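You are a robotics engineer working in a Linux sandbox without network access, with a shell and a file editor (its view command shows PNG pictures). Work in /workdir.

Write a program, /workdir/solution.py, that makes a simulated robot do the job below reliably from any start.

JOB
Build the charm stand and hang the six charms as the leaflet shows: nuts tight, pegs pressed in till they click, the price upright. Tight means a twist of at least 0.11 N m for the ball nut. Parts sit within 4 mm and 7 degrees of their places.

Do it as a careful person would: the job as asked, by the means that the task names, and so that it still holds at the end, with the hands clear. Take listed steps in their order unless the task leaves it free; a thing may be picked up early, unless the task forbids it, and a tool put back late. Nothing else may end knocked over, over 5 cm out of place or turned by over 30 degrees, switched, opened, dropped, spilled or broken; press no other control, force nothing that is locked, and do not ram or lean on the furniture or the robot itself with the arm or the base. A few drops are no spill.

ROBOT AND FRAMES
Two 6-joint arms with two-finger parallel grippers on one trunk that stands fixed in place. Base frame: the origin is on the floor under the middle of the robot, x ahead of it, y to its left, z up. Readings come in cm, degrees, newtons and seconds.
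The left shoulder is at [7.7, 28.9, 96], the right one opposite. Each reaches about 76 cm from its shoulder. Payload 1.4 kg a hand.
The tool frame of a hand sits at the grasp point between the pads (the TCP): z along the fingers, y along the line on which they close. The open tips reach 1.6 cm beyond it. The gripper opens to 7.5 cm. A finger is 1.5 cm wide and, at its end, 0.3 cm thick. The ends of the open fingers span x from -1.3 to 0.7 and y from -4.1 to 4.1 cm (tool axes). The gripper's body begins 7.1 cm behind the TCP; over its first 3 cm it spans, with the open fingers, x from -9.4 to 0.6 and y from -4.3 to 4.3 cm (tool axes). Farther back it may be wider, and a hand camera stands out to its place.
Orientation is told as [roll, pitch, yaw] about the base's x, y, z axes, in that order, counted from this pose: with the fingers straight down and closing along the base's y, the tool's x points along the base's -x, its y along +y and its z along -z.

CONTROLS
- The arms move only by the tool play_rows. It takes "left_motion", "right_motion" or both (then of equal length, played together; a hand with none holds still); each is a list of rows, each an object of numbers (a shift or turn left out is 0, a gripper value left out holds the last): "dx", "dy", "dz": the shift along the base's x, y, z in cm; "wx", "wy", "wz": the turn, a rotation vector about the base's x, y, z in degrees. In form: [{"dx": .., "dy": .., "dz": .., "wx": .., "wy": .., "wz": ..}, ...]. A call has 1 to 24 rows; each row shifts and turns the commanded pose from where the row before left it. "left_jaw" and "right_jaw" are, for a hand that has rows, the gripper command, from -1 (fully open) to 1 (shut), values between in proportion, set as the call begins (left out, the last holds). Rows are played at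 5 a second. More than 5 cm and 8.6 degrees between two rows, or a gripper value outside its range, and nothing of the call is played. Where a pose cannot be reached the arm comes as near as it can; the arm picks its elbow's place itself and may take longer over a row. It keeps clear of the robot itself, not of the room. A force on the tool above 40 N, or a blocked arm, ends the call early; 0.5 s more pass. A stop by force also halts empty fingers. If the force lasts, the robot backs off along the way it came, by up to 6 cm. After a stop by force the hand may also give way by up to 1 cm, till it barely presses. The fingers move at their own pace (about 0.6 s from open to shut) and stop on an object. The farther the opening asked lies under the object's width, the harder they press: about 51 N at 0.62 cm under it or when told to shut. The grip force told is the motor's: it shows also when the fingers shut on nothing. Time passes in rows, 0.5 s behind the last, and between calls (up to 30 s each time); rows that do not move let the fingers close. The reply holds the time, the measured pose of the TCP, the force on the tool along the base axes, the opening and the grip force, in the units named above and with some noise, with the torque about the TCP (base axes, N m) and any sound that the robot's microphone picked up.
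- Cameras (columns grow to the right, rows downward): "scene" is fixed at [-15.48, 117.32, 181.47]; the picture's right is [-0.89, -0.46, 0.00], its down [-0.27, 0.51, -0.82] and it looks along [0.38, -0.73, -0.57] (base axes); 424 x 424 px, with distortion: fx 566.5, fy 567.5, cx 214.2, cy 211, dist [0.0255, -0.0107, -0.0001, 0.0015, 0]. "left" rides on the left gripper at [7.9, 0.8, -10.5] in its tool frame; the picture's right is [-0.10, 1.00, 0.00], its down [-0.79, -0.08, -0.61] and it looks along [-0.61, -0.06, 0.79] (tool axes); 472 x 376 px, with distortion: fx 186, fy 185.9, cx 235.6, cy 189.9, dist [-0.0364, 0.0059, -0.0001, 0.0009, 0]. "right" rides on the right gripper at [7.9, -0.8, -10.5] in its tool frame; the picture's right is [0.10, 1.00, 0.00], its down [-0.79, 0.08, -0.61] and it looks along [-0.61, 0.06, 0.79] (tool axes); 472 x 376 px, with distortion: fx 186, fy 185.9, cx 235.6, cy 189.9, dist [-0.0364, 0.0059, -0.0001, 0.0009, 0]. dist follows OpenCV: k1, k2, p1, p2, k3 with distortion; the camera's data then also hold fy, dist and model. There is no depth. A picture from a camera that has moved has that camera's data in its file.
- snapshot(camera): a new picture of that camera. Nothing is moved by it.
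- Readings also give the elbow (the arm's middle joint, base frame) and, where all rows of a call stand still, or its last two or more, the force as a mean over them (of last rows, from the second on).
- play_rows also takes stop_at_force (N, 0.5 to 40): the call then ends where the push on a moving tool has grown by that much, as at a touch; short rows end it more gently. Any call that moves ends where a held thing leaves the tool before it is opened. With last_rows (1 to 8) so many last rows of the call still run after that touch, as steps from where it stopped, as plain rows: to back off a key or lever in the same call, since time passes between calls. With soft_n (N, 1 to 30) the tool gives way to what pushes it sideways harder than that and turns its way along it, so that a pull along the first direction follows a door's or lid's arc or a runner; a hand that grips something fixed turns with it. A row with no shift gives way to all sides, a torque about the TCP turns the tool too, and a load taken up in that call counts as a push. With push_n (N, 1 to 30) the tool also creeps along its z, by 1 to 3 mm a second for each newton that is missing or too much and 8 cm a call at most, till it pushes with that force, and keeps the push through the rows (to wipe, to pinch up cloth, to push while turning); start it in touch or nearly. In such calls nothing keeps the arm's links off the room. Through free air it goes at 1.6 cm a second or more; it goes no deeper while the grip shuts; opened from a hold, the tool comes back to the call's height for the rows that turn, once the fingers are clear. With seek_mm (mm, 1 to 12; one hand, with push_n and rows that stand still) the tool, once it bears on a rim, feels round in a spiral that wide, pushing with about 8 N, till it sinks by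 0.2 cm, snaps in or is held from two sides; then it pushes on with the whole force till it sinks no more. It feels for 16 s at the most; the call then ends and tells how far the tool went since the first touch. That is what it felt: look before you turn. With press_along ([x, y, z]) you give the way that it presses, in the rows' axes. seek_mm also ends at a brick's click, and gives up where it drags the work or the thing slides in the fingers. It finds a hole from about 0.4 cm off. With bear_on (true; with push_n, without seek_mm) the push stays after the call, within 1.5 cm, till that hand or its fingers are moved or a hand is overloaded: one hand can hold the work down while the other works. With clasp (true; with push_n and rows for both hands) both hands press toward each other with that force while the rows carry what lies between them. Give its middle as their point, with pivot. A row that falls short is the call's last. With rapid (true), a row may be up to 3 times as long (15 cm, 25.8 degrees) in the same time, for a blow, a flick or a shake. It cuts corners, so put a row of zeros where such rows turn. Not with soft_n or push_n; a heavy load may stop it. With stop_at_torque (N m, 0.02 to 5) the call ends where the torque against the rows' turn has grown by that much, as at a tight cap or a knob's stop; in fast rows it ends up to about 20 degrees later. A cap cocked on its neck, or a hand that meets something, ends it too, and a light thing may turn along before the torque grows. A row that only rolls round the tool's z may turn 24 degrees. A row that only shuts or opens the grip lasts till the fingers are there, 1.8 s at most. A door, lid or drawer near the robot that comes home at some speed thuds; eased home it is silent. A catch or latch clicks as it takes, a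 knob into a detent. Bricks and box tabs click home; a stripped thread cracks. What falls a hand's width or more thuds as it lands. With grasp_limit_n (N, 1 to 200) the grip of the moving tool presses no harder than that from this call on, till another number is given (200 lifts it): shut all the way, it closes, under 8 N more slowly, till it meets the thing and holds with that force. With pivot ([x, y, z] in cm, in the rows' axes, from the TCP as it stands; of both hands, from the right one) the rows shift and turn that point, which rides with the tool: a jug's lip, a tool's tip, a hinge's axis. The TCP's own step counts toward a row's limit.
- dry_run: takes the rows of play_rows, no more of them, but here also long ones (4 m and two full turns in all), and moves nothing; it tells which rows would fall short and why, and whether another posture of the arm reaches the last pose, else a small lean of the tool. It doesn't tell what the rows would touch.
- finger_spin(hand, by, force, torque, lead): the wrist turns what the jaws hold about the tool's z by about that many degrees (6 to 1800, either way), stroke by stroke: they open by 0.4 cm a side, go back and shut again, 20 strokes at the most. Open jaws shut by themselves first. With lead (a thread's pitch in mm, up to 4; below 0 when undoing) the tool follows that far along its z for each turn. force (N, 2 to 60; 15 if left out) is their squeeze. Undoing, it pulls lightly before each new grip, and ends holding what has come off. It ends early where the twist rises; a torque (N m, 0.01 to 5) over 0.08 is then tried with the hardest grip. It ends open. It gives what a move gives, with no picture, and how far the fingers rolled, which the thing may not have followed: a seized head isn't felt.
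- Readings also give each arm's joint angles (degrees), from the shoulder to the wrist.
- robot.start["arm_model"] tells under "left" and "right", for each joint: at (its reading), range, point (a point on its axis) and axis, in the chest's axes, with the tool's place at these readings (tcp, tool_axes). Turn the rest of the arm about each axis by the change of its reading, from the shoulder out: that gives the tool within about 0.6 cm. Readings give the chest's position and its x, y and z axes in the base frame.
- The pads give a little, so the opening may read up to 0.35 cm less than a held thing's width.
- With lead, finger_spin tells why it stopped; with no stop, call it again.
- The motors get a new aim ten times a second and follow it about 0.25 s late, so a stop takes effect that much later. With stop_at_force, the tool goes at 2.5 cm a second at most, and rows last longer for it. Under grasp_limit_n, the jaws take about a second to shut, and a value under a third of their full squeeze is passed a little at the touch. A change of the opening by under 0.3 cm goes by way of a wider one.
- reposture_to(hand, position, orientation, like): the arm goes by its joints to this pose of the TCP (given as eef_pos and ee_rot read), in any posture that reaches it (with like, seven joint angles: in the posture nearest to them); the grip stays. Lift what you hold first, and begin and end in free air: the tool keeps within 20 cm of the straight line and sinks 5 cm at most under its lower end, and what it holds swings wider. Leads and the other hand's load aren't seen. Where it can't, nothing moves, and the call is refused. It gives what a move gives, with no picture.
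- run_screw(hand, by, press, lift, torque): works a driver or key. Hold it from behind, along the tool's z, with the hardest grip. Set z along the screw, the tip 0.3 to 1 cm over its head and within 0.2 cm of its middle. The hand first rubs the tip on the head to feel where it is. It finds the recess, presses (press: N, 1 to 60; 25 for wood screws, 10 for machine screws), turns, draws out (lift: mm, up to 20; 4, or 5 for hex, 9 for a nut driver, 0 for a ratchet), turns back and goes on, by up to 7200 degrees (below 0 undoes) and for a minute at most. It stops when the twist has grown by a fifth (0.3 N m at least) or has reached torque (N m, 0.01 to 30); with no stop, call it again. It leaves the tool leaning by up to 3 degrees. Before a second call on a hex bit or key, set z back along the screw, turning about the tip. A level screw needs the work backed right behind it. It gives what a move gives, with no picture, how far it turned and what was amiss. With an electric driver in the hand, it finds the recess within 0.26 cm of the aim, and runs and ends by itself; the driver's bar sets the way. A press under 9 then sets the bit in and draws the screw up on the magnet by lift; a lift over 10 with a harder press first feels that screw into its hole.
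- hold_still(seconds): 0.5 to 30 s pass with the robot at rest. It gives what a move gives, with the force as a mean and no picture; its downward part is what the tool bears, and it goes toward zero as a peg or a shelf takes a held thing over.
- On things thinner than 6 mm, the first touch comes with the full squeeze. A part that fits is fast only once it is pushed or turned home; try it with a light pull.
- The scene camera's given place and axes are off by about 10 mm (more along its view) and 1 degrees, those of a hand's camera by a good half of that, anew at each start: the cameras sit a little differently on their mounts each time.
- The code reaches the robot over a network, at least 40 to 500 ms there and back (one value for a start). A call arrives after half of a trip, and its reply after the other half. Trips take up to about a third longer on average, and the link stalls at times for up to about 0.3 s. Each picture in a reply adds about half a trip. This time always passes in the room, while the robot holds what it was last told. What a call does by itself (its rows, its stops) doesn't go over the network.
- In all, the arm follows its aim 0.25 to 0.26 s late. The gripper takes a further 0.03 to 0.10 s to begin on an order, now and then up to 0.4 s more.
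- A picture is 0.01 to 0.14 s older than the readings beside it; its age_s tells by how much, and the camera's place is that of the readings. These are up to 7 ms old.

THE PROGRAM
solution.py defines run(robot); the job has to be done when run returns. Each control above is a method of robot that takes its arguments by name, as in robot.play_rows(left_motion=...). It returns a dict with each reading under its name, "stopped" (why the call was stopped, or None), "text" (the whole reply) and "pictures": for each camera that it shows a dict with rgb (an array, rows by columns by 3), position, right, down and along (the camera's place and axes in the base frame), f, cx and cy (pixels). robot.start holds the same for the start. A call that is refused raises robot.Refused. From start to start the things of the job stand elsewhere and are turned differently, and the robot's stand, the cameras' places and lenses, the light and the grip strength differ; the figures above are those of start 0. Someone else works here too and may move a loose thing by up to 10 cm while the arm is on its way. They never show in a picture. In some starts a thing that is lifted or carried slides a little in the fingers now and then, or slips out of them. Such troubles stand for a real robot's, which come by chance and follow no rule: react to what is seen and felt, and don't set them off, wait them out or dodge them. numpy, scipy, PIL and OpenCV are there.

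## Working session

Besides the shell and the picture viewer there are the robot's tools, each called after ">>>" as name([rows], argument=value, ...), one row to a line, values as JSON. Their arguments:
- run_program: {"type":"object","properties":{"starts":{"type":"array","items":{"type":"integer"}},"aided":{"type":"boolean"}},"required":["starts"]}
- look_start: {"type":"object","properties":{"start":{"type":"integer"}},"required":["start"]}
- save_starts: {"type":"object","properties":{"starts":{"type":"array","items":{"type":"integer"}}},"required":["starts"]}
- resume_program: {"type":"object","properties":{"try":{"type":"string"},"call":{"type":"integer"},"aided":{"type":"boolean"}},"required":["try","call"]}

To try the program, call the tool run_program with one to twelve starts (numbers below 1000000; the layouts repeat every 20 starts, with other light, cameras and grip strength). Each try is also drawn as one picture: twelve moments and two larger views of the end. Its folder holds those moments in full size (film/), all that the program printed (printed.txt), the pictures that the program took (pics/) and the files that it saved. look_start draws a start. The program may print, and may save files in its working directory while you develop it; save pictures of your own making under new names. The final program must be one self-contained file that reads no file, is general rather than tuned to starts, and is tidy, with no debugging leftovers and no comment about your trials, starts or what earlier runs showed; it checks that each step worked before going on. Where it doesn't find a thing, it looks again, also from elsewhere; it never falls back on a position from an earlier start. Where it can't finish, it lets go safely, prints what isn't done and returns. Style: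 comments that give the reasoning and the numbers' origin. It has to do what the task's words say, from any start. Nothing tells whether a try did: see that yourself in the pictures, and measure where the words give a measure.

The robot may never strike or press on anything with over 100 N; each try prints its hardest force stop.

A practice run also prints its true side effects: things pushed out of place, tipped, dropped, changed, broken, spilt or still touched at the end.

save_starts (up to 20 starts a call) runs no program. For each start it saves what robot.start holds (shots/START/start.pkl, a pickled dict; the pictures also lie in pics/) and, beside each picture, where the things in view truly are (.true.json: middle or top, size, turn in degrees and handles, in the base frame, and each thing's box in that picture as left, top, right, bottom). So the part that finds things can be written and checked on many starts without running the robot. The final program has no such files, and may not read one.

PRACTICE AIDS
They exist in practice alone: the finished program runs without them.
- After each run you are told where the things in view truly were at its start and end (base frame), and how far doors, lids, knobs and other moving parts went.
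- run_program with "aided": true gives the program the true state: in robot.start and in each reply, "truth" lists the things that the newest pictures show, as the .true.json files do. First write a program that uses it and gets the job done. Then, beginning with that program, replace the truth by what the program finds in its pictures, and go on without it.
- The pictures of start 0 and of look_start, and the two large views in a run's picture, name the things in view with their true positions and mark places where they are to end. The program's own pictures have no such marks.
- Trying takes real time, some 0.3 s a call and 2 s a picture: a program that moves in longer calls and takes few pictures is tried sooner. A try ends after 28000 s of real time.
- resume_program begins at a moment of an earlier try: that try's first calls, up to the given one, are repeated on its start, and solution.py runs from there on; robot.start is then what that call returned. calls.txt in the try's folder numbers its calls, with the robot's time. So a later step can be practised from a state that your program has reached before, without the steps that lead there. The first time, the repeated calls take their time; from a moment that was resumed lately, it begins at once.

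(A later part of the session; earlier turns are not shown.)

View /workdir/v/scenes0.png

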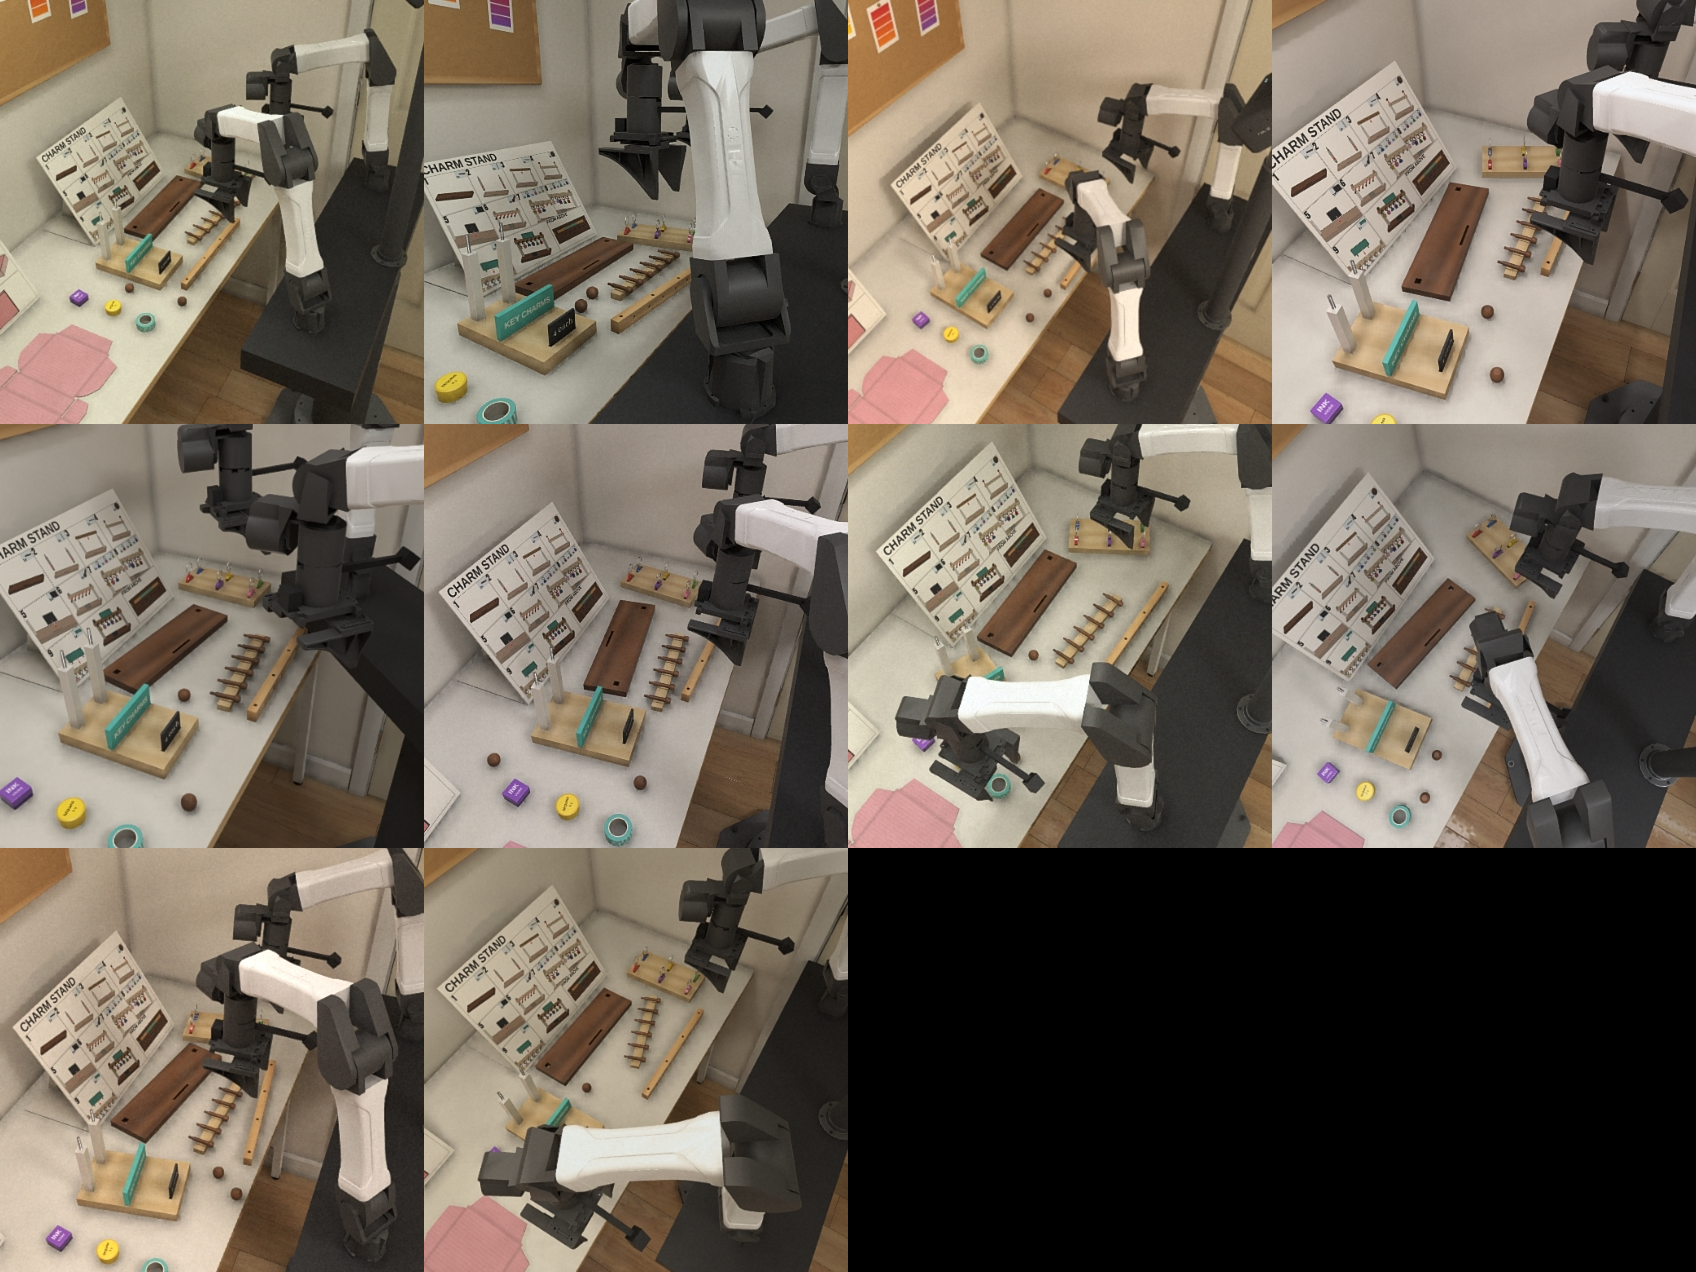

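View /workdir/v/scenes1.png

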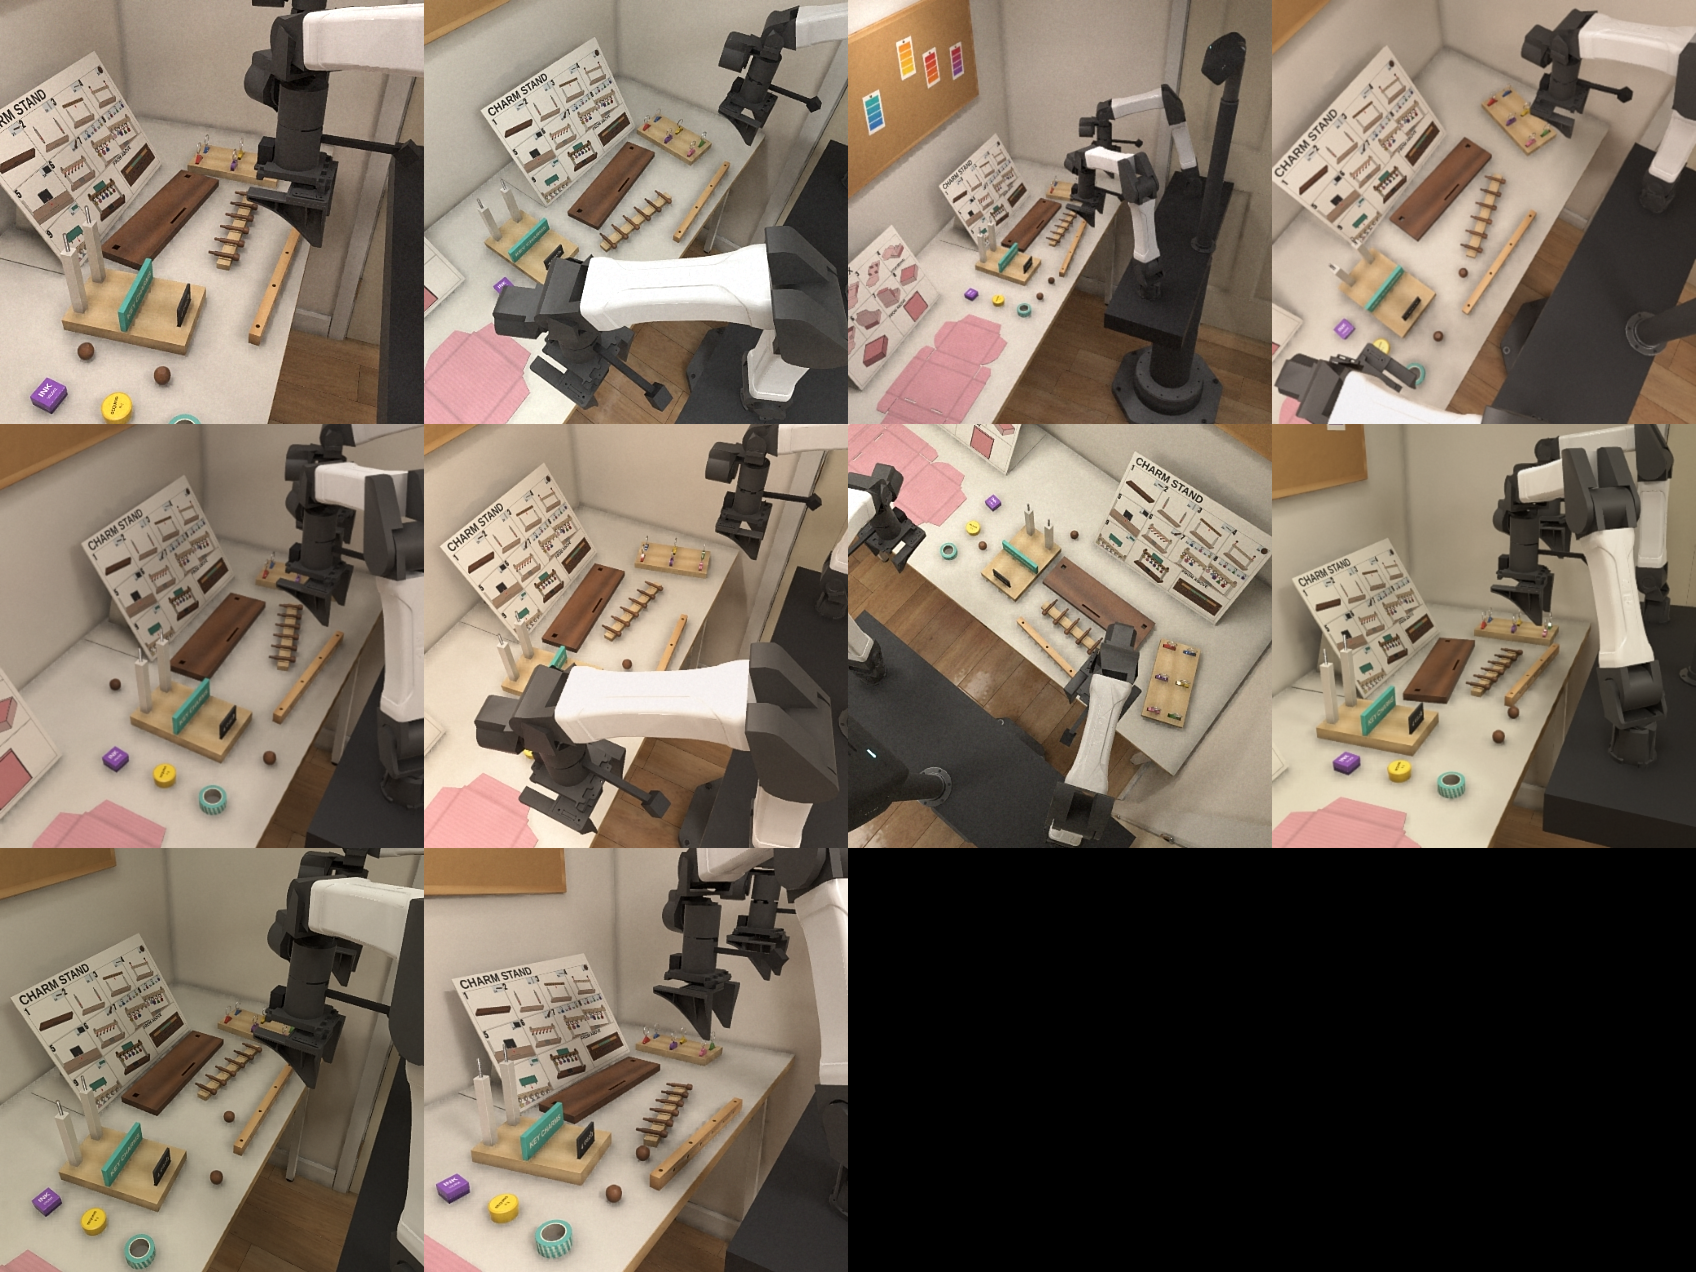

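```bash
cd /workdir; cat > /tmp/tab.py <<'E'
import json,pickle
for s in range(20):
    d=json.load(open(f'shots/{s}/pics/000_scene.true.json'))
    st=pickle.load(open(f'shots/{s}/start.pkl','rb'))
    print('---',s,st['left_eef_pos'],st['right_eef_pos'],st['chest position'])
    print('; '.join(f"{t['name'].replace('stand ','').replace(' charm','')} {t['centre'][0]},{t['centre'][1]},{t['centre'][2]} y{t['yaw']:.0f}" for t in d['things']))
E
python3 /tmp/tab.py
```

```text
--- 0 [31.84, 10.71, 95.84] [28.41, -17.46, 99.84] [0.0, -0.0, 95.99]
plinth 65.1,-6.6,74.9 y-89; post 66.0,23.4,83.5 y-89; post 66.1,16.4,83.5 y-89; peg rail 41.6,6.8,75.2 y-91; star 58.1,-34.5,77.8 y-95; flower 49.7,-28.1,77.9 y-95; cloud 67.1,-35.3,77.5 y-95; butterfly 58.6,-29.0,77.8 y-95; tree 49.2,-33.7,77.8 y-95; house 67.6,-29.8,77.8 y-95; header sign 57.6,19.7,77.9 y-89; price board 49.6,19.5,77.7 y-89; ball nut 39.8,27.7,75.2 y30; ball nut 54.6,29.6,75.2 y90; charm peg 49.6,3.5,75.8 y-97; charm peg 49.1,-0.5,75.8 y-97
--- 1 [26.64, 4.96, 99.7] [29.11, -26.58, 97.89] [0.03, -0.0, 96.01]
plinth 54.8,-4.0,74.9 y-90; post 54.0,25.0,83.5 y-90; post 54.0,18.0,83.5 y-90; peg rail 30.9,-2.3,75.2 y-97; star 47.5,-32.9,77.8 y-79; flower 37.7,-29.1,77.9 y-79; cloud 56.4,-31.2,77.5 y-79; butterfly 46.5,-27.4,77.8 y-79; tree 38.7,-34.6,77.8 y-79; house 55.3,-25.7,77.8 y-79; header sign 45.5,21.6,77.9 y-90; price board 37.5,21.6,77.7 y-90; ball nut 42.4,10.9,75.2 y-108; ball nut 43.7,5.7,75.2 y-177; charm peg 39.4,2.0,75.8 y-91; charm peg 39.3,-2.1,75.8 y-91
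--- 2 [26.68, 6.29, 95.94] [31.2, -24.04, 98.86] [-0.01, -0.01, 95.99]
plinth 59.2,-4.7,74.9 y-90; post 66.0,27.4,83.5 y-90; post 66.0,20.4,83.5 y-90; peg rail 37.0,-8.1,75.2 y-89; star 56.8,-34.4,77.8 y-90; flower 47.8,-28.8,77.9 y-90; cloud 65.8,-34.4,77.5 y-90; butterfly 56.8,-28.8,77.8 y-90; tree 47.8,-34.4,77.8 y-90; house 65.8,-28.8,77.8 y-90; header sign 57.5,24.0,77.9 y-90; price board 49.5,24.0,77.7 y-90; ball nut 39.2,21.5,75.2 y-31; ball nut 39.4,12.0,75.2 y-87; charm peg 48.5,6.8,75.8 y-92; charm peg 48.3,2.7,75.8 y-92
--- 3 [31.87, 9.22, 95.99] [29.68, -14.97, 98.65] [0.01, 0.01, 96.0]
plinth 63.4,1.4,74.9 y-81; post 66.6,33.5,83.5 y-83; post 67.4,26.5,83.5 y-83; peg rail 40.7,-12.8,75.2 y-90; star 58.3,-32.2,77.8 y-67; flower 47.8,-30.7,77.9 y-67; cloud 66.5,-28.7,77.5 y-67; butterfly 56.1,-27.1,77.8 y-67; tree 50.0,-35.8,77.8 y-67; house 64.3,-23.5,77.8 y-67; header sign 58.5,29.0,77.9 y-83; price board 50.6,28.0,77.7 y-83; ball nut 47.9,16.5,75.2 y-100; ball nut 41.5,27.2,75.2 y-30; charm peg 47.6,4.8,75.8 y-88; charm peg 47.7,0.7,75.8 y-88
--- 4 [26.98, -2.2, 96.1] [27.51, -31.5, 100.12] [0.01, -0.0, 96.01]
plinth 44.5,-39.0,74.9 y-142; post 65.8,-18.3,83.5 y-132; post 61.1,-23.5,83.5 y-132; peg rail 24.9,-23.3,75.2 y-134; star 22.1,-62.4,77.8 y-136; flower 20.0,-52.1,77.9 y-136; cloud 28.3,-69.0,77.5 y-136; butterfly 26.2,-58.6,77.8 y-136; tree 15.9,-55.9,77.8 y-136; house 32.4,-65.1,77.8 y-136; header sign 57.1,-15.3,77.9 y-132; price board 51.1,-9.9,77.7 y-132; ball nut 51.6,2.4,75.2 y-8; ball nut 45.9,-21.4,75.2 y79; charm peg 38.9,-17.8,75.8 y-129; charm peg 36.3,-20.9,75.8 y-129
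--- 5 [27.23, 1.84, 96.1] [30.13, -25.59, 98.48] [-0.01, 0.01, 96.01]
plinth 56.9,-11.1,74.9 y98; post 61.2,19.3,83.5 y-85; post 61.9,12.3,83.5 y-85; peg rail 36.2,-15.5,75.2 y-93; star 55.7,-41.4,77.8 y-96; flower 47.3,-34.9,77.9 y-96; cloud 64.6,-42.3,77.5 y-96; butterfly 56.3,-35.8,77.8 y-96; tree 46.7,-40.5,77.8 y-96; house 65.2,-36.8,77.8 y-96; header sign 53.1,15.0,77.9 y-85; price board 45.1,14.2,77.7 y-85; ball nut 39.0,23.3,75.2 y83; ball nut 67.2,29.1,75.2 y-115; charm peg 42.7,3.4,75.8 y-84; charm peg 43.1,-0.6,75.8 y-84
--- 6 [29.18, 41.13, 95.56] [35.85, -22.29, 95.84] [0.0, -0.01, 96.0]
plinth 56.2,-5.6,74.9 y-88; post 59.6,22.6,83.5 y-111; post 57.0,16.1,83.5 y-111; peg rail 29.0,-12.1,75.2 y-91; star 50.8,-37.8,77.8 y-61; flower 40.2,-37.2,77.9 y-61; cloud 58.7,-33.5,77.5 y-61; butterfly 48.1,-32.9,77.8 y-61; tree 42.8,-42.1,77.8 y-61; house 56.0,-28.6,77.8 y-61; header sign 50.4,22.4,77.9 y-111; price board 42.9,25.4,77.7 y-111; ball nut 35.2,30.9,75.2 y-146; ball nut 46.0,7.5,75.2 y-130; charm peg 39.6,4.3,75.8 y-95; charm peg 39.3,0.2,75.8 y-95
--- 7 [27.01, 4.63, 95.97] [32.52, -22.32, 98.58] [-0.01, -0.01, 95.99]
plinth 59.4,-3.0,74.9 y-99; post 61.7,28.0,83.5 y-82; post 62.7,21.1,83.5 y-82; peg rail 35.7,-9.3,75.2 y-83; star 51.5,-38.6,77.8 y-110; flower 44.9,-30.3,77.9 y-110; cloud 59.9,-41.6,77.5 y-110; butterfly 53.3,-33.3,77.8 y-110; tree 43.0,-35.6,77.8 y-110; house 61.8,-36.3,77.8 y-110; header sign 53.8,23.4,77.9 y-82; price board 45.9,22.2,77.7 y-82; ball nut 39.2,22.3,75.2 y5; ball nut 36.6,31.7,75.2 y99; charm peg 43.7,3.9,75.8 y-86; charm peg 44.0,-0.2,75.8 y-86
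--- 8 [31.25, 11.26, 98.75] [34.46, -18.86, 95.8] [-0.01, 0.01, 96.02]
plinth 56.8,-0.8,74.9 y-101; post 59.1,32.0,83.5 y-79; post 60.5,25.2,83.5 y-79; peg rail 34.1,-2.6,75.2 y-82; star 52.5,-29.7,77.8 y-79; flower 42.6,-26.0,77.9 y-79; cloud 61.3,-28.0,77.5 y-79; butterfly 51.4,-24.2,77.8 y-79; tree 43.7,-31.5,77.8 y-79; house 60.3,-22.5,77.8 y-79; header sign 51.4,26.9,77.9 y-79; price board 43.6,25.4,77.7 y-79; ball nut 31.4,21.6,75.2 y-143; ball nut 36.7,18.1,75.2 y-161; charm peg 43.2,12.1,75.8 y-92; charm peg 43.0,8.0,75.8 y-92
--- 9 [28.01, 43.49, 95.62] [30.26, -14.39, 99.15] [0.0, -0.02, 96.0]
plinth 61.2,3.1,74.9 y-91; post 59.8,33.7,83.5 y-90; post 59.8,26.7,83.5 y-90; peg rail 36.8,-4.2,75.2 y-91; star 52.3,-30.3,77.8 y-90; flower 43.2,-24.8,77.9 y-90; cloud 61.3,-30.2,77.5 y-90; butterfly 52.2,-24.7,77.8 y-90; tree 43.3,-30.4,77.8 y-90; house 61.2,-24.6,77.8 y-90; header sign 51.3,30.2,77.9 y-90; price board 43.3,30.2,77.7 y-90; ball nut 51.1,17.3,75.2 y106; ball nut 33.4,35.7,75.2 y-54; charm peg 44.8,3.6,75.8 y-72; charm peg 46.1,-0.3,75.8 y-72
--- 10 [27.28, 2.88, 96.03] [32.39, -26.89, 101.84] [0.01, -0.01, 95.98]
plinth 60.3,-16.1,74.9 y-99; post 62.6,13.9,83.5 y-86; post 63.0,6.9,83.5 y-86; peg rail 33.4,-5.8,75.2 y-94; star 50.9,-43.0,77.8 y-92; flower 42.0,-37.2,77.9 y-92; cloud 59.9,-43.2,77.5 y-92; butterfly 51.0,-37.4,77.8 y-92; tree 41.9,-42.8,77.8 y-92; house 60.0,-37.6,77.8 y-92; header sign 54.3,9.8,77.9 y-86; price board 46.3,9.3,77.7 y-86; ball nut 58.3,20.2,75.2 y-85; ball nut 45.6,20.5,75.2 y-31; charm peg 44.4,-6.7,75.8 y-88; charm peg 44.5,-10.8,75.8 y-88
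--- 11 [27.95, 43.7, 95.47] [32.15, -23.01, 95.73] [-0.01, 0.01, 95.99]
plinth 62.8,-3.5,74.9 y-85; post 75.2,29.7,83.5 y-91; post 75.1,22.7,83.5 y-91; peg rail 38.1,-12.5,75.2 y-88; star 57.8,-32.3,77.8 y-97; flower 49.5,-25.7,77.9 y-97; cloud 66.7,-33.4,77.5 y-97; butterfly 58.5,-26.8,77.8 y-97; tree 48.9,-31.2,77.8 y-97; house 67.4,-27.8,77.8 y-97; header sign 66.7,26.3,77.9 y-91; price board 58.7,26.5,77.7 y-91; ball nut 45.3,25.1,75.2 y-63; ball nut 36.7,14.9,75.2 y125; charm peg 51.8,14.1,75.8 y-101; charm peg 51.0,10.1,75.8 y-101
--- 12 [31.01, 11.83, 95.83] [34.7, -18.91, 95.86] [0.01, 0.0, 95.99]
plinth 62.1,-0.5,74.9 y-93; post 68.0,28.1,83.5 y-92; post 67.7,21.1,83.5 y-92; peg rail 41.4,6.5,75.2 y-84; star 55.3,-29.5,77.8 y-83; flower 45.7,-25.0,77.9 y-83; cloud 64.2,-28.4,77.5 y-83; butterfly 54.6,-23.9,77.8 y-83; tree 46.4,-30.6,77.8 y-83; house 63.6,-22.8,77.8 y-83; header sign 59.4,25.0,77.9 y-92; price board 51.4,25.3,77.7 y-92; ball nut 41.8,26.5,75.2 y35; ball nut 42.2,35.1,75.2 y-27; charm peg 50.1,6.3,75.8 y-90; charm peg 50.1,2.3,75.8 y-90
--- 13 [30.57, 37.86, 95.56] [31.03, -33.52, 95.77] [0.01, -0.0, 95.99]
plinth 55.7,-10.5,74.9 y-96; post 59.6,23.7,83.5 y-94; post 59.1,16.8,83.5 y-94; peg rail 31.2,-0.7,75.2 y-93; star 47.8,-43.4,77.8 y-111; flower 41.4,-35.0,77.9 y-111; cloud 56.2,-46.7,77.5 y-111; butterfly 49.8,-38.2,77.8 y-111; tree 39.4,-40.2,77.8 y-111; house 58.2,-41.5,77.8 y-111; header sign 50.9,20.8,77.9 y-94; price board 42.9,21.3,77.7 y-94; ball nut 37.6,7.1,75.2 y139; ball nut 34.4,23.1,75.2 y-131; charm peg 39.3,0.6,75.8 y-76; charm peg 40.3,-3.4,75.8 y-76
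--- 14 [27.19, 2.9, 95.96] [33.3, -21.15, 95.8] [-0.0, -0.0, 96.02]
plinth 55.5,-4.7,74.9 y-89; post 55.6,26.2,83.5 y-91; post 55.4,19.2,83.5 y-91; peg rail 31.1,-0.7,75.2 y-94; star 47.6,-38.8,77.8 y-84; flower 38.1,-34.1,77.9 y-84; cloud 56.6,-37.9,77.5 y-84; butterfly 47.1,-33.2,77.8 y-84; tree 38.7,-39.7,77.8 y-84; house 56.0,-32.4,77.8 y-84; header sign 47.0,22.9,77.9 y-91; price board 39.0,23.0,77.7 y-91; ball nut 66.6,21.8,75.2 y55; ball nut 29.5,24.9,75.2 y180; charm peg 38.4,-1.9,75.8 y-73; charm peg 39.5,-5.8,75.8 y-73
--- 15 [30.97, 36.62, 95.48] [26.34, -29.29, 98.96] [0.01, 0.02, 96.0]
plinth 66.0,-15.3,74.9 y-86; post 68.0,14.8,83.5 y-84; post 68.7,7.9,83.5 y-84; peg rail 38.2,-6.2,75.2 y-86; star 52.2,-46.8,77.8 y-77; flower 42.2,-43.3,77.9 y-77; cloud 61.0,-44.8,77.5 y-77; butterfly 51.0,-41.3,77.8 y-77; tree 43.4,-48.7,77.8 y-77; house 59.8,-39.4,77.8 y-77; header sign 59.9,10.5,77.9 y-84; price board 51.9,9.7,77.7 y-84; ball nut 46.3,-1.2,75.2 y146; ball nut 44.0,17.6,75.2 y-100; charm peg 54.8,-9.0,75.8 y-98; charm peg 54.2,-13.0,75.8 y-98
--- 16 [28.37, 43.26, 95.51] [28.73, -17.03, 102.58] [0.01, -0.01, 95.99]
plinth 59.2,-0.3,74.9 y-90; post 63.5,27.9,83.5 y-90; post 63.4,20.9,83.5 y-90; peg rail 39.4,-2.1,75.2 y-97; star 54.8,-32.0,77.8 y-68; flower 44.3,-30.2,77.9 y-68; cloud 63.1,-28.6,77.5 y-68; butterfly 52.7,-26.8,77.8 y-68; tree 46.4,-35.3,77.8 y-68; house 61.0,-23.4,77.8 y-68; header sign 54.9,24.5,77.9 y-90; price board 46.9,24.5,77.7 y-90; ball nut 71.5,18.1,75.2 y-166; ball nut 51.9,36.4,75.2 y-146; charm peg 49.6,9.3,75.8 y-93; charm peg 49.4,5.2,75.8 y-93
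--- 17 [27.34, 1.01, 96.04] [29.93, -34.21, 100.51] [-0.01, 0.02, 96.01]
plinth 53.9,-9.0,74.9 y-81; post 63.4,23.8,83.5 y-89; post 63.5,16.8,83.5 y-89; peg rail 31.7,-13.2,75.2 y-96; star 43.2,-40.6,77.8 y-90; flower 34.2,-35.0,77.9 y-90; cloud 52.2,-40.7,77.5 y-90; butterfly 43.2,-35.1,77.8 y-90; tree 34.2,-40.6,77.8 y-90; house 52.2,-35.1,77.8 y-90; header sign 55.0,20.1,77.9 y-89; price board 47.0,20.0,77.7 y-89; ball nut 31.1,6.6,75.2 y-65; ball nut 31.3,16.3,75.2 y52; charm peg 41.9,-1.2,75.8 y-95; charm peg 41.5,-5.3,75.8 y-95
--- 18 [26.63, 5.0, 99.85] [30.41, -25.34, 102.58] [-0.01, -0.01, 96.02]
plinth 65.3,-10.7,74.9 y-90; post 65.0,25.0,83.5 y-82; post 66.0,18.1,83.5 y-82; peg rail 39.8,-9.1,75.2 y-90; star 54.0,-40.6,77.8 y-95; flower 45.6,-34.2,77.9 y-95; cloud 63.0,-41.5,77.5 y-95; butterfly 54.5,-35.1,77.8 y-95; tree 45.1,-39.8,77.8 y-95; house 63.5,-35.9,77.8 y-95; header sign 57.1,20.3,77.9 y-82; price board 49.2,19.2,77.7 y-82; ball nut 40.3,14.6,75.2 y-150; ball nut 45.5,-0.9,75.2 y92; charm peg 54.4,-6.2,75.8 y-97; charm peg 53.9,-10.2,75.8 y-97
--- 19 [32.49, 7.85, 95.91] [32.31, -22.63, 100.31] [-0.02, 0.01, 95.99]
plinth 61.4,1.2,74.9 y-92; post 62.6,33.2,83.5 y-77; post 64.2,26.4,83.5 y-77; peg rail 32.9,10.3,75.2 y-93; star 58.0,-32.0,77.8 y-92; flower 49.2,-26.1,77.9 y-92; cloud 67.0,-32.3,77.5 y-92; butterfly 58.2,-26.4,77.8 y-92; tree 49.0,-31.7,77.8 y-92; house 67.2,-26.7,77.8 y-92; header sign 55.1,27.8,77.9 y-77; price board 47.4,25.9,77.7 y-77; ball nut 39.5,20.3,75.2 y-71; ball nut 37.7,31.6,75.2 y52; charm peg 41.2,14.6,75.8 y-77; charm peg 42.1,10.6,75.8 y-77
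```

```bash
cd /workdir; cat > solution.py <<'E'
import numpy as np, os, sys, time
from scipy.spatial.transform import Rotation as Rot
R0=np.diag([-1.,1,-1])
def rot_of(rpy): return Rot.from_euler('xyz',rpy,degrees=True).as_matrix()@R0
def run(robot):
    print(os.getcwd(), os.listdir('.'), sys.path, os.path.exists('/workdir/shots'))
    print([m for m in dir(robot) if not m.startswith('_')])
    st={'r':robot.start}
    cmd={h:(np.array(robot.start[h+'_eef_pos']),rot_of(robot.start[h+'_ee_rot'])) for h in('left','right')}
    def go(h,p,rpy,**k):
        p0,Ra=cmd[h]; Rb=rot_of(rpy); p=np.array(p,float)
        w=Rot.from_matrix(Rb@Ra.T).as_rotvec(degrees=True); d=p-p0
        n=int(max(1,np.ceil(np.linalg.norm(d)/3),np.ceil(np.linalg.norm(w)/7)))
        rows=[dict(dx=d[0]/n,dy=d[1]/n,dz=d[2]/n,wx=w[0]/n,wy=w[1]/n,wz=w[2]/n)]*n
        t=time.time()
        r=robot.play_rows(**{h+'_motion':rows},**k)
        cmd[h]=(p,Rb)
        print('GO',h,p,rpy,round(time.time()-t,2),r['clock'],r['stopped'],list(r['pictures']),r[h+'_eef_pos'],r[h+'_ee_rot'],r[h+'_contact_force'],r[h+'_joint angles'])
        return r
    def snap(c):
        t=time.time(); r=robot.snapshot(camera=c); print('snap',round(time.time()-t,2),list(r.keys()) ); return r
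    r=go('left',[30,35,100],[0,0,0]); print(r['text'])
    r=go('right',[50,-10,105],[0,-30,0])
    print(robot.dry_run(right_motion=[dict(dx=15,dz=-10)])['text'])
    r=snap('right'); print(r['text'])
    for p,rpy in (([68,-8,98],[0,-45,0]),([72,-16,100],[0,-45,0]),([72,-6,100],[0,-45,0]),([72,4,100],[0,-45,0]),
        ([68,4,91],[0,-45,0]),([68,-6,91],[0,-45,0]),([68,-16,91],[0,-45,0])):
        go('right',p,rpy); snap('right')
    snap('scene')
E
```

```text
(no output)
```

>>> run_program(starts=[0], aided=true)

```text
start 0: the program ran to its end; ended at 16 s after 19 calls; force stops 0; side effects: none; picture: runs/003_start0/film.png
truly, at the start (base frame, cm): stand plinth middle [65.1, -6.6, 74.9], turned -89.0 degrees; stand post middle [66.0, 23.4, 83.5], turned -89.0 degrees; stand post middle [66.1, 16.4, 83.5], turned -89.0 degrees; peg rail middle [41.6, 6.8, 75.2], turned -91.0 degrees; star charm middle [58.1, -34.5, 77.8], turned -95.0 degrees; flower charm middle [49.7, -28.1, 77.9], turned -95.0 degrees; cloud charm middle [67.1, -35.3, 77.5], turned -95.0 degrees; butterfly charm middle [58.6, -29.0, 77.8], turned -95.0 degrees; tree charm middle [49.2, -33.7, 77.8], turned -95.0 degrees; house charm middle [67.6, -29.8, 77.8], turned -95.0 degrees; header sign middle [57.6, 19.7, 77.9], turned -89.0 degrees; price board middle [49.6, 19.5, 77.7], turned -89.0 degrees; ball nut middle [39.8, 27.7, 75.2], turned 30.0 degrees; ball nut middle [54.6, 29.6, 75.2], turned 90.0 degrees; charm peg middle [49.6, 3.5, 75.8], turned -97.0 degrees; charm peg middle [49.1, -0.5, 75.8], turned -97.0 degrees
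truly, at the end (base frame, cm): stand plinth middle [65.1, -6.6, 74.9], turned -89.0 degrees; stand post middle [66.0, 23.4, 83.5], turned -89.0 degrees; stand post middle [66.1, 16.4, 83.5], turned -89.0 degrees; peg rail middle [41.6, 6.8, 75.2], turned -91.0 degrees; star charm middle [58.1, -34.5, 77.8], turned -95.0 degrees; flower charm middle [49.7, -28.1, 77.9], turned -95.0 degrees; cloud charm middle [67.1, -35.3, 77.5], turned -95.0 degrees; butterfly charm middle [58.6, -29.0, 77.8], turned -95.0 degrees; tree charm middle [49.2, -33.7, 77.8], turned -95.0 degrees; house charm middle [67.6, -29.8, 77.8], turned -95.0 degrees; header sign middle [57.6, 19.7, 77.9], turned -89.0 degrees; price board middle [49.6, 19.5, 77.7], turned -89.0 degrees; ball nut middle [39.8, 27.7, 75.2], turned 30.0 degrees; ball nut middle [54.6, 29.6, 75.2], turned 90.0 degrees; charm peg middle [49.6, 3.5, 75.8], turned -97.0 degrees; charm peg middle [48.6, -4.7, 75.8], turned -97.0 degrees
ght_eef_pos: [28.42, -17.47, 99.84]
right_ee_rot: [0.7, 0.1, 0.2]
right_contact_force: [0.4, -0.1, 0.4]
right_moment: [-0.01, 0.01, 0.01]
right_gripper_width: 7.5
right_finger_force: 0.1
right_joint angles: [24.7, 5.1, 0.0, 95.1, 79.6, 89.4, 24.6]
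right_elbow: [9.9, -28.21, 122.29]
left joints allow a turn about the tool's z of: [110.0, -130.0]
chest position: [0.0, -0.0, 95.99]
chest axes: [[1.0, 0.0, 0.0], [0.0, 1.0, 0.0], [0.0, 0.0, 1.0]]
GO right [ 50. -10. 105.] [0, -30, 0] 1.95 4.8 None [] [49.89, -10.2, 105.24] [1.4, -30.1, -1.1] [-3.0, -2.1, -2.0] [26.4, 37.1, 0.0, 39.9, 75.2, 102.1, 24.1]
right hand would fall short: row 1 (row 1: the arm can't take that pose from this posture; short by 13.1 cm and 0.0 degrees; no clear posture reaches the last pose from here; it does with the tool turned by [18.0, -21.0, 11.0] degrees about the base axes)
snap 2.2 ['stopped', 'text', 'taken', 'truth', 'pictures']
taken
GO right [68. -8. 98.] [0, -45, 0] 2.05 6.5 None [] [56.51, -8.92, 102.39] [1.6, -35.7, -0.9] [-1.2, -0.5, 0.5] [25.0, 53.3, 0.0, 19.8, 73.3, 103.3, 21.3]
snap 1.3 ['stopped', 'text', 'taken', 'truth', 'pictures']
GO right [ 72. -16. 100.] [0, -45, 0] 1.12 7.8 None [] [57.57, -11.5, 102.82] [0.1, -36.5, -0.8] [-1.0, 0.9, -0.9] [22.3, 53.6, 0.0, 18.5, 73.6, 103.4, 18.9]
snap 1.43 ['stopped', 'text', 'taken', 'truth', 'pictures']
GO right [ 72.  -6. 100.] [0, -45, 0] 0.95 8.9 None [] [57.48, -11.3, 102.74] [-0.1, -36.4, -0.4] [-0.3, 0.3, 0.2] [22.6, 55.1, 0.0, 15.6, 75.2, 103.5, 18.8]
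snap 1.25 ['stopped', 'text', 'taken', 'truth', 'pictures']
GO right [ 72.   4. 100.] [0, -45, 0] 0.89 10.0 None [] [57.32, -10.65, 102.88] [0.1, -36.6, 0.1] [0.1, -0.7, 0.4] [23.2, 55.2, 0.0, 15.1, 75.3, 103.5, 18.9]
snap 1.21 ['stopped', 'text', 'taken', 'truth', 'pictures']
GO right [68.  4. 91.] [0, -45, 0] 1.72 11.8 None [] [52.42, -10.76, 91.42] [-1.8, -31.7, 1.7] [2.5, 0.7, -0.3] [25.3, 35.1, 0.0, 76.0, 40.0, 103.8, 20.5]
snap 1.22 ['stopped', 'text', 'taken', 'truth', 'pictures']
GO right [68. -6. 91.] [0, -45, 0] 1.26 13.5 None [] [53.14, -20.26, 92.64] [-0.6, -34.7, -1.0] [2.7, 0.4, 0.5] [13.6, 26.0, 0.0, 88.6, 31.7, 98.9, 12.2]
snap 1.23 ['stopped', 'text', 'taken', 'truth', 'pictures']
GO right [ 68. -16.  91.] [0, -45, 0] 1.35 15.2 None [] [53.26, -30.34, 92.52] [-0.1, -34.8, -1.4] [2.7, -0.7, 0.7] [-0.2, 23.6, 0.0, 92.6, 29.1, 90.8, 1.0]
snap 1.31 ['stopped', 'text', 'taken', 'truth', 'pictures']
snap 1.78 ['stopped', 'text', 'taken', 'truth', 'pictures']
```

```bash
cd /workdir; ls -R runs/003_start0; head -c 3500 runs/003_start0/printed.txt; cat runs/003_start0/calls.txt | cut -c1-200
```

```text
runs/003_start0:
calls.txt
film
film.png
pics
printed.txt
solution.py

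runs/003_start0/film:
00_0s.png
01_0s.png
02_5s.png
03_5s.png
04_10s.png
05_10s.png
06_15s.png
07_15s.png
08_16s.png
09_16s.png
10_16s.png
11_16s.png

runs/003_start0/pics:
000_left.json
000_left.png
000_right.json
000_right.png
000_scene.json
000_scene.png
004_right.json
004_right.png
007_right.json
007_right.png
009_right.json
009_right.png
011_right.json
011_right.png
013_right.json
013_right.png
016_right.json
016_right.png
018_right.json
018_right.png
020_right.json
020_right.png
022_scene.json
022_scene.png
['Refused', 'start']
GO left [ 30.  35. 100.] [0, 0, 0] 2.12 2.4 None [] [29.84, 34.84, 99.26] [0.5, 1.5, 1.5] [-0.4, 0.4, -0.2] [-9.6, 4.5, 0.0, 97.4, 79.6, 90.7, -8.1]
clock: 2.4
left_eef_pos: [29.84, 34.84, 99.26]
left_ee_rot: [0.5, 1.5, 1.5]
left_contact_force: [-0.4, 0.4, -0.2]
left_moment: [-0.02, -0.01, 0.02]
left_gripper_width: 7.5
left_finger_force: 0.0
left_joint angles: [-9.6, 4.5, 0.0, 97.4, 79.6, 90.7, -8.1]
left_elbow: [10.0, 30.7, 122.28]
right_eef_pos: [28.42, -17.47, 99.84]
right_ee_rot: [0.7, 0.1, 0.2]
right_contact_force: [0.4, -0.1, 0.4]
right_moment: [-0.01, 0.01, 0.01]
right_gripper_width: 7.5
right_finger_force: 0.1
right_joint angles: [24.7, 5.1, 0.0, 95.1, 79.6, 89.4, 24.6]
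right_elbow: [9.9, -28.21, 122.29]
left joints allow a turn about the tool's z of: [110.0, -130.0]
chest position: [0.0, -0.0, 95.99]
chest axes: [[1.0, 0.0, 0.0], [0.0, 1.0, 0.0], [0.0, 0.0, 1.0]]
GO right [ 50. -10. 105.] [0, -30, 0] 1.95 4.8 None [] [49.89, -10.2, 105.24] [1.4, -30.1, -1.1] [-3.0, -2.1, -2.0] [26.4, 37.1, 0.0, 39.9, 75.2, 102.1, 24.1]
right hand would fall short: row 1 (row 1: the arm can't take that pose from this posture; short by 13.1 cm and 0.0 degrees; no clear posture reaches the last pose from here; it does with the tool turned by [18.0, -21.0, 11.0] degrees about the base axes)
snap 2.2 ['stopped', 'text', 'taken', 'truth', 'pictures']
taken
GO right [68. -8. 98.] [0, -45, 0] 2.05 6.5 None [] [56.51, -8.92, 102.39] [1.6, -35.7, -0.9] [-1.2, -0.5, 0.5] [25.0, 53.3, 0.0, 19.8, 73.3, 103.3, 21.3]
snap 1.3 ['stopped', 'text', 'taken', 'truth', 'pictures']
GO right [ 72. -16. 100.] [0, -45, 0] 1.12 7.8 None [] [57.57, -11.5, 102.82] [0.1, -36.5, -0.8] [-1.0, 0.9, -0.9] [22.3, 53.6, 0.0, 18.5, 73.6, 103.4, 18.9]
snap 1.43 ['stopped', 'text', 'taken', 'truth', 'pictures']
GO right [ 72.  -6. 100.] [0, -45, 0] 0.95 8.9 None [] [57.48, -11.3, 102.74] [-0.1, -36.4, -0.4] [-0.3, 0.3, 0.2] [22.6, 55.1, 0.0, 15.6, 75.2, 103.5, 18.8]
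snap 1.25 ['stopped', 'text', 'taken', 'truth', 'pictures']
GO right [ 72.   4. 100.] [0, -45, 0] 0.89 10.0 None [] [57.32, -10.65, 102.88] [0.1, -36.6, 0.1] [0.1, -0.7, 0.4] [23.2, 55.2, 0.0, 15.1, 75.3, 103.5, 18.9]
snap 1.21 ['stopped', 'text', 'taken', 'truth', 'pictures']
GO right [68.  4. 91.] [0, -45, 0] 1.72 11.8 None [] [52.42, -10.76, 91.42] [-1.8, -31.7, 1.7] [2.5, 0.7, -0.3] [25.3, 35.1, 0.0, 76.0, 40.0, 103.8, 20.5]
snap 1.22 ['stopped', 'text', 'taken', 'truth', 'pictures']
GO right [68. -6. 91.] [0, -45, 0] 1.26 13.5 None [] [53.14, -20.26, 92.64] [-0.6, -34.7, -1.0] [2.7, 0.4, 0.5] [13.6, 26.0, 0.0, 88.6, 31.7, 98.9, 12.2]
snap 1.23 ['stopped', 'text', 'taken', 'truth', 'pictures']
GO right [ 68. -16.  91.] [0, -45, 0] 1.35 15.2 None [] [53.26, -30.34, 92.52] [-0.1, -34.8, -1.4] [2.7, -0.7, 0.7] [-0.2, 23.6, 0.0, 92.6, 29.1, 90.8, 1.0]
snap 1.31 ['stopped', 'text', 'taken', 'truth', 'pictures']
snap 1.78 ['stopped', 'text', 'taken', 'truth', 'pictures']
1 2.4 s play_rows
2 4.8 s play_rows
3 4.9 s dry_run
4 5.1 s snapshot
5 6.5 s play_rows
6 6.7 s snapshot
7 7.8 s play_rows
8 8.0 s snapshot
9 8.9 s play_rows
10 9.1 s snapshot
11 10.0 s play_rows
12 10.2 s snapshot
13 11.8 s play_rows
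14 11.9 s snapshot
15 13.5 s play_rows
16 13.6 s snapshot
17 15.2 s play_rows
18 15.3 s snapshot
19 15.6 s snapshot
```

View /workdir/runs/003_start0/film.png

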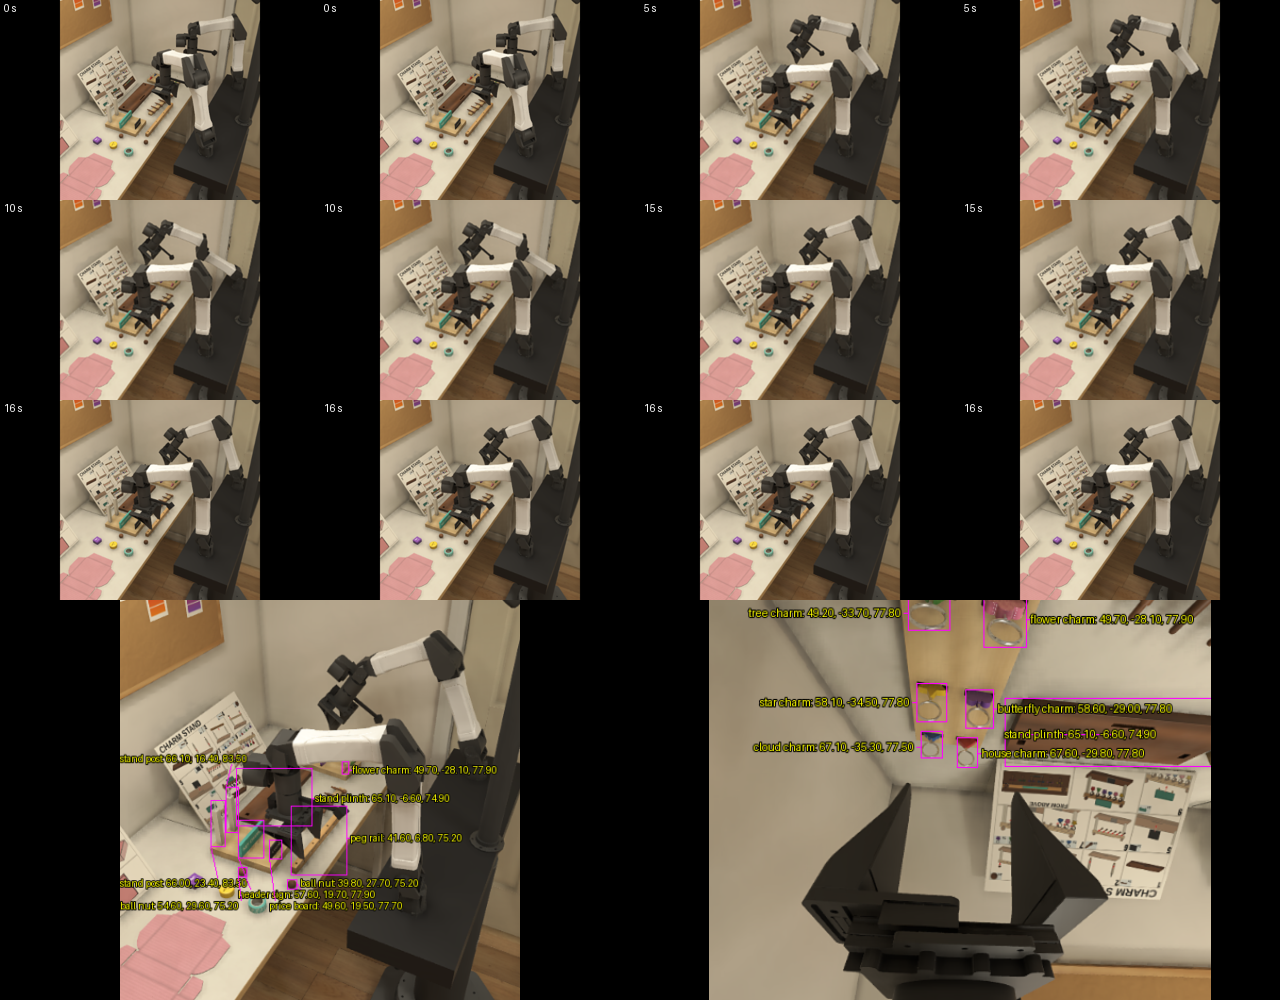

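```bash
cd /workdir; python3 -c "
from PIL import Image
W=Image.new('RGB',(944*2,752*2))
for i,n in enumerate(['004','009','016','018']):
    W.paste(Image.open(f'runs/003_start0/pics/{n}_right.png').rotate(180).resize((944,752),Image.LANCZOS),((i%2)*944,(i//2)*752))
W.save('v/a.png')"
```

```text
(no output)
```

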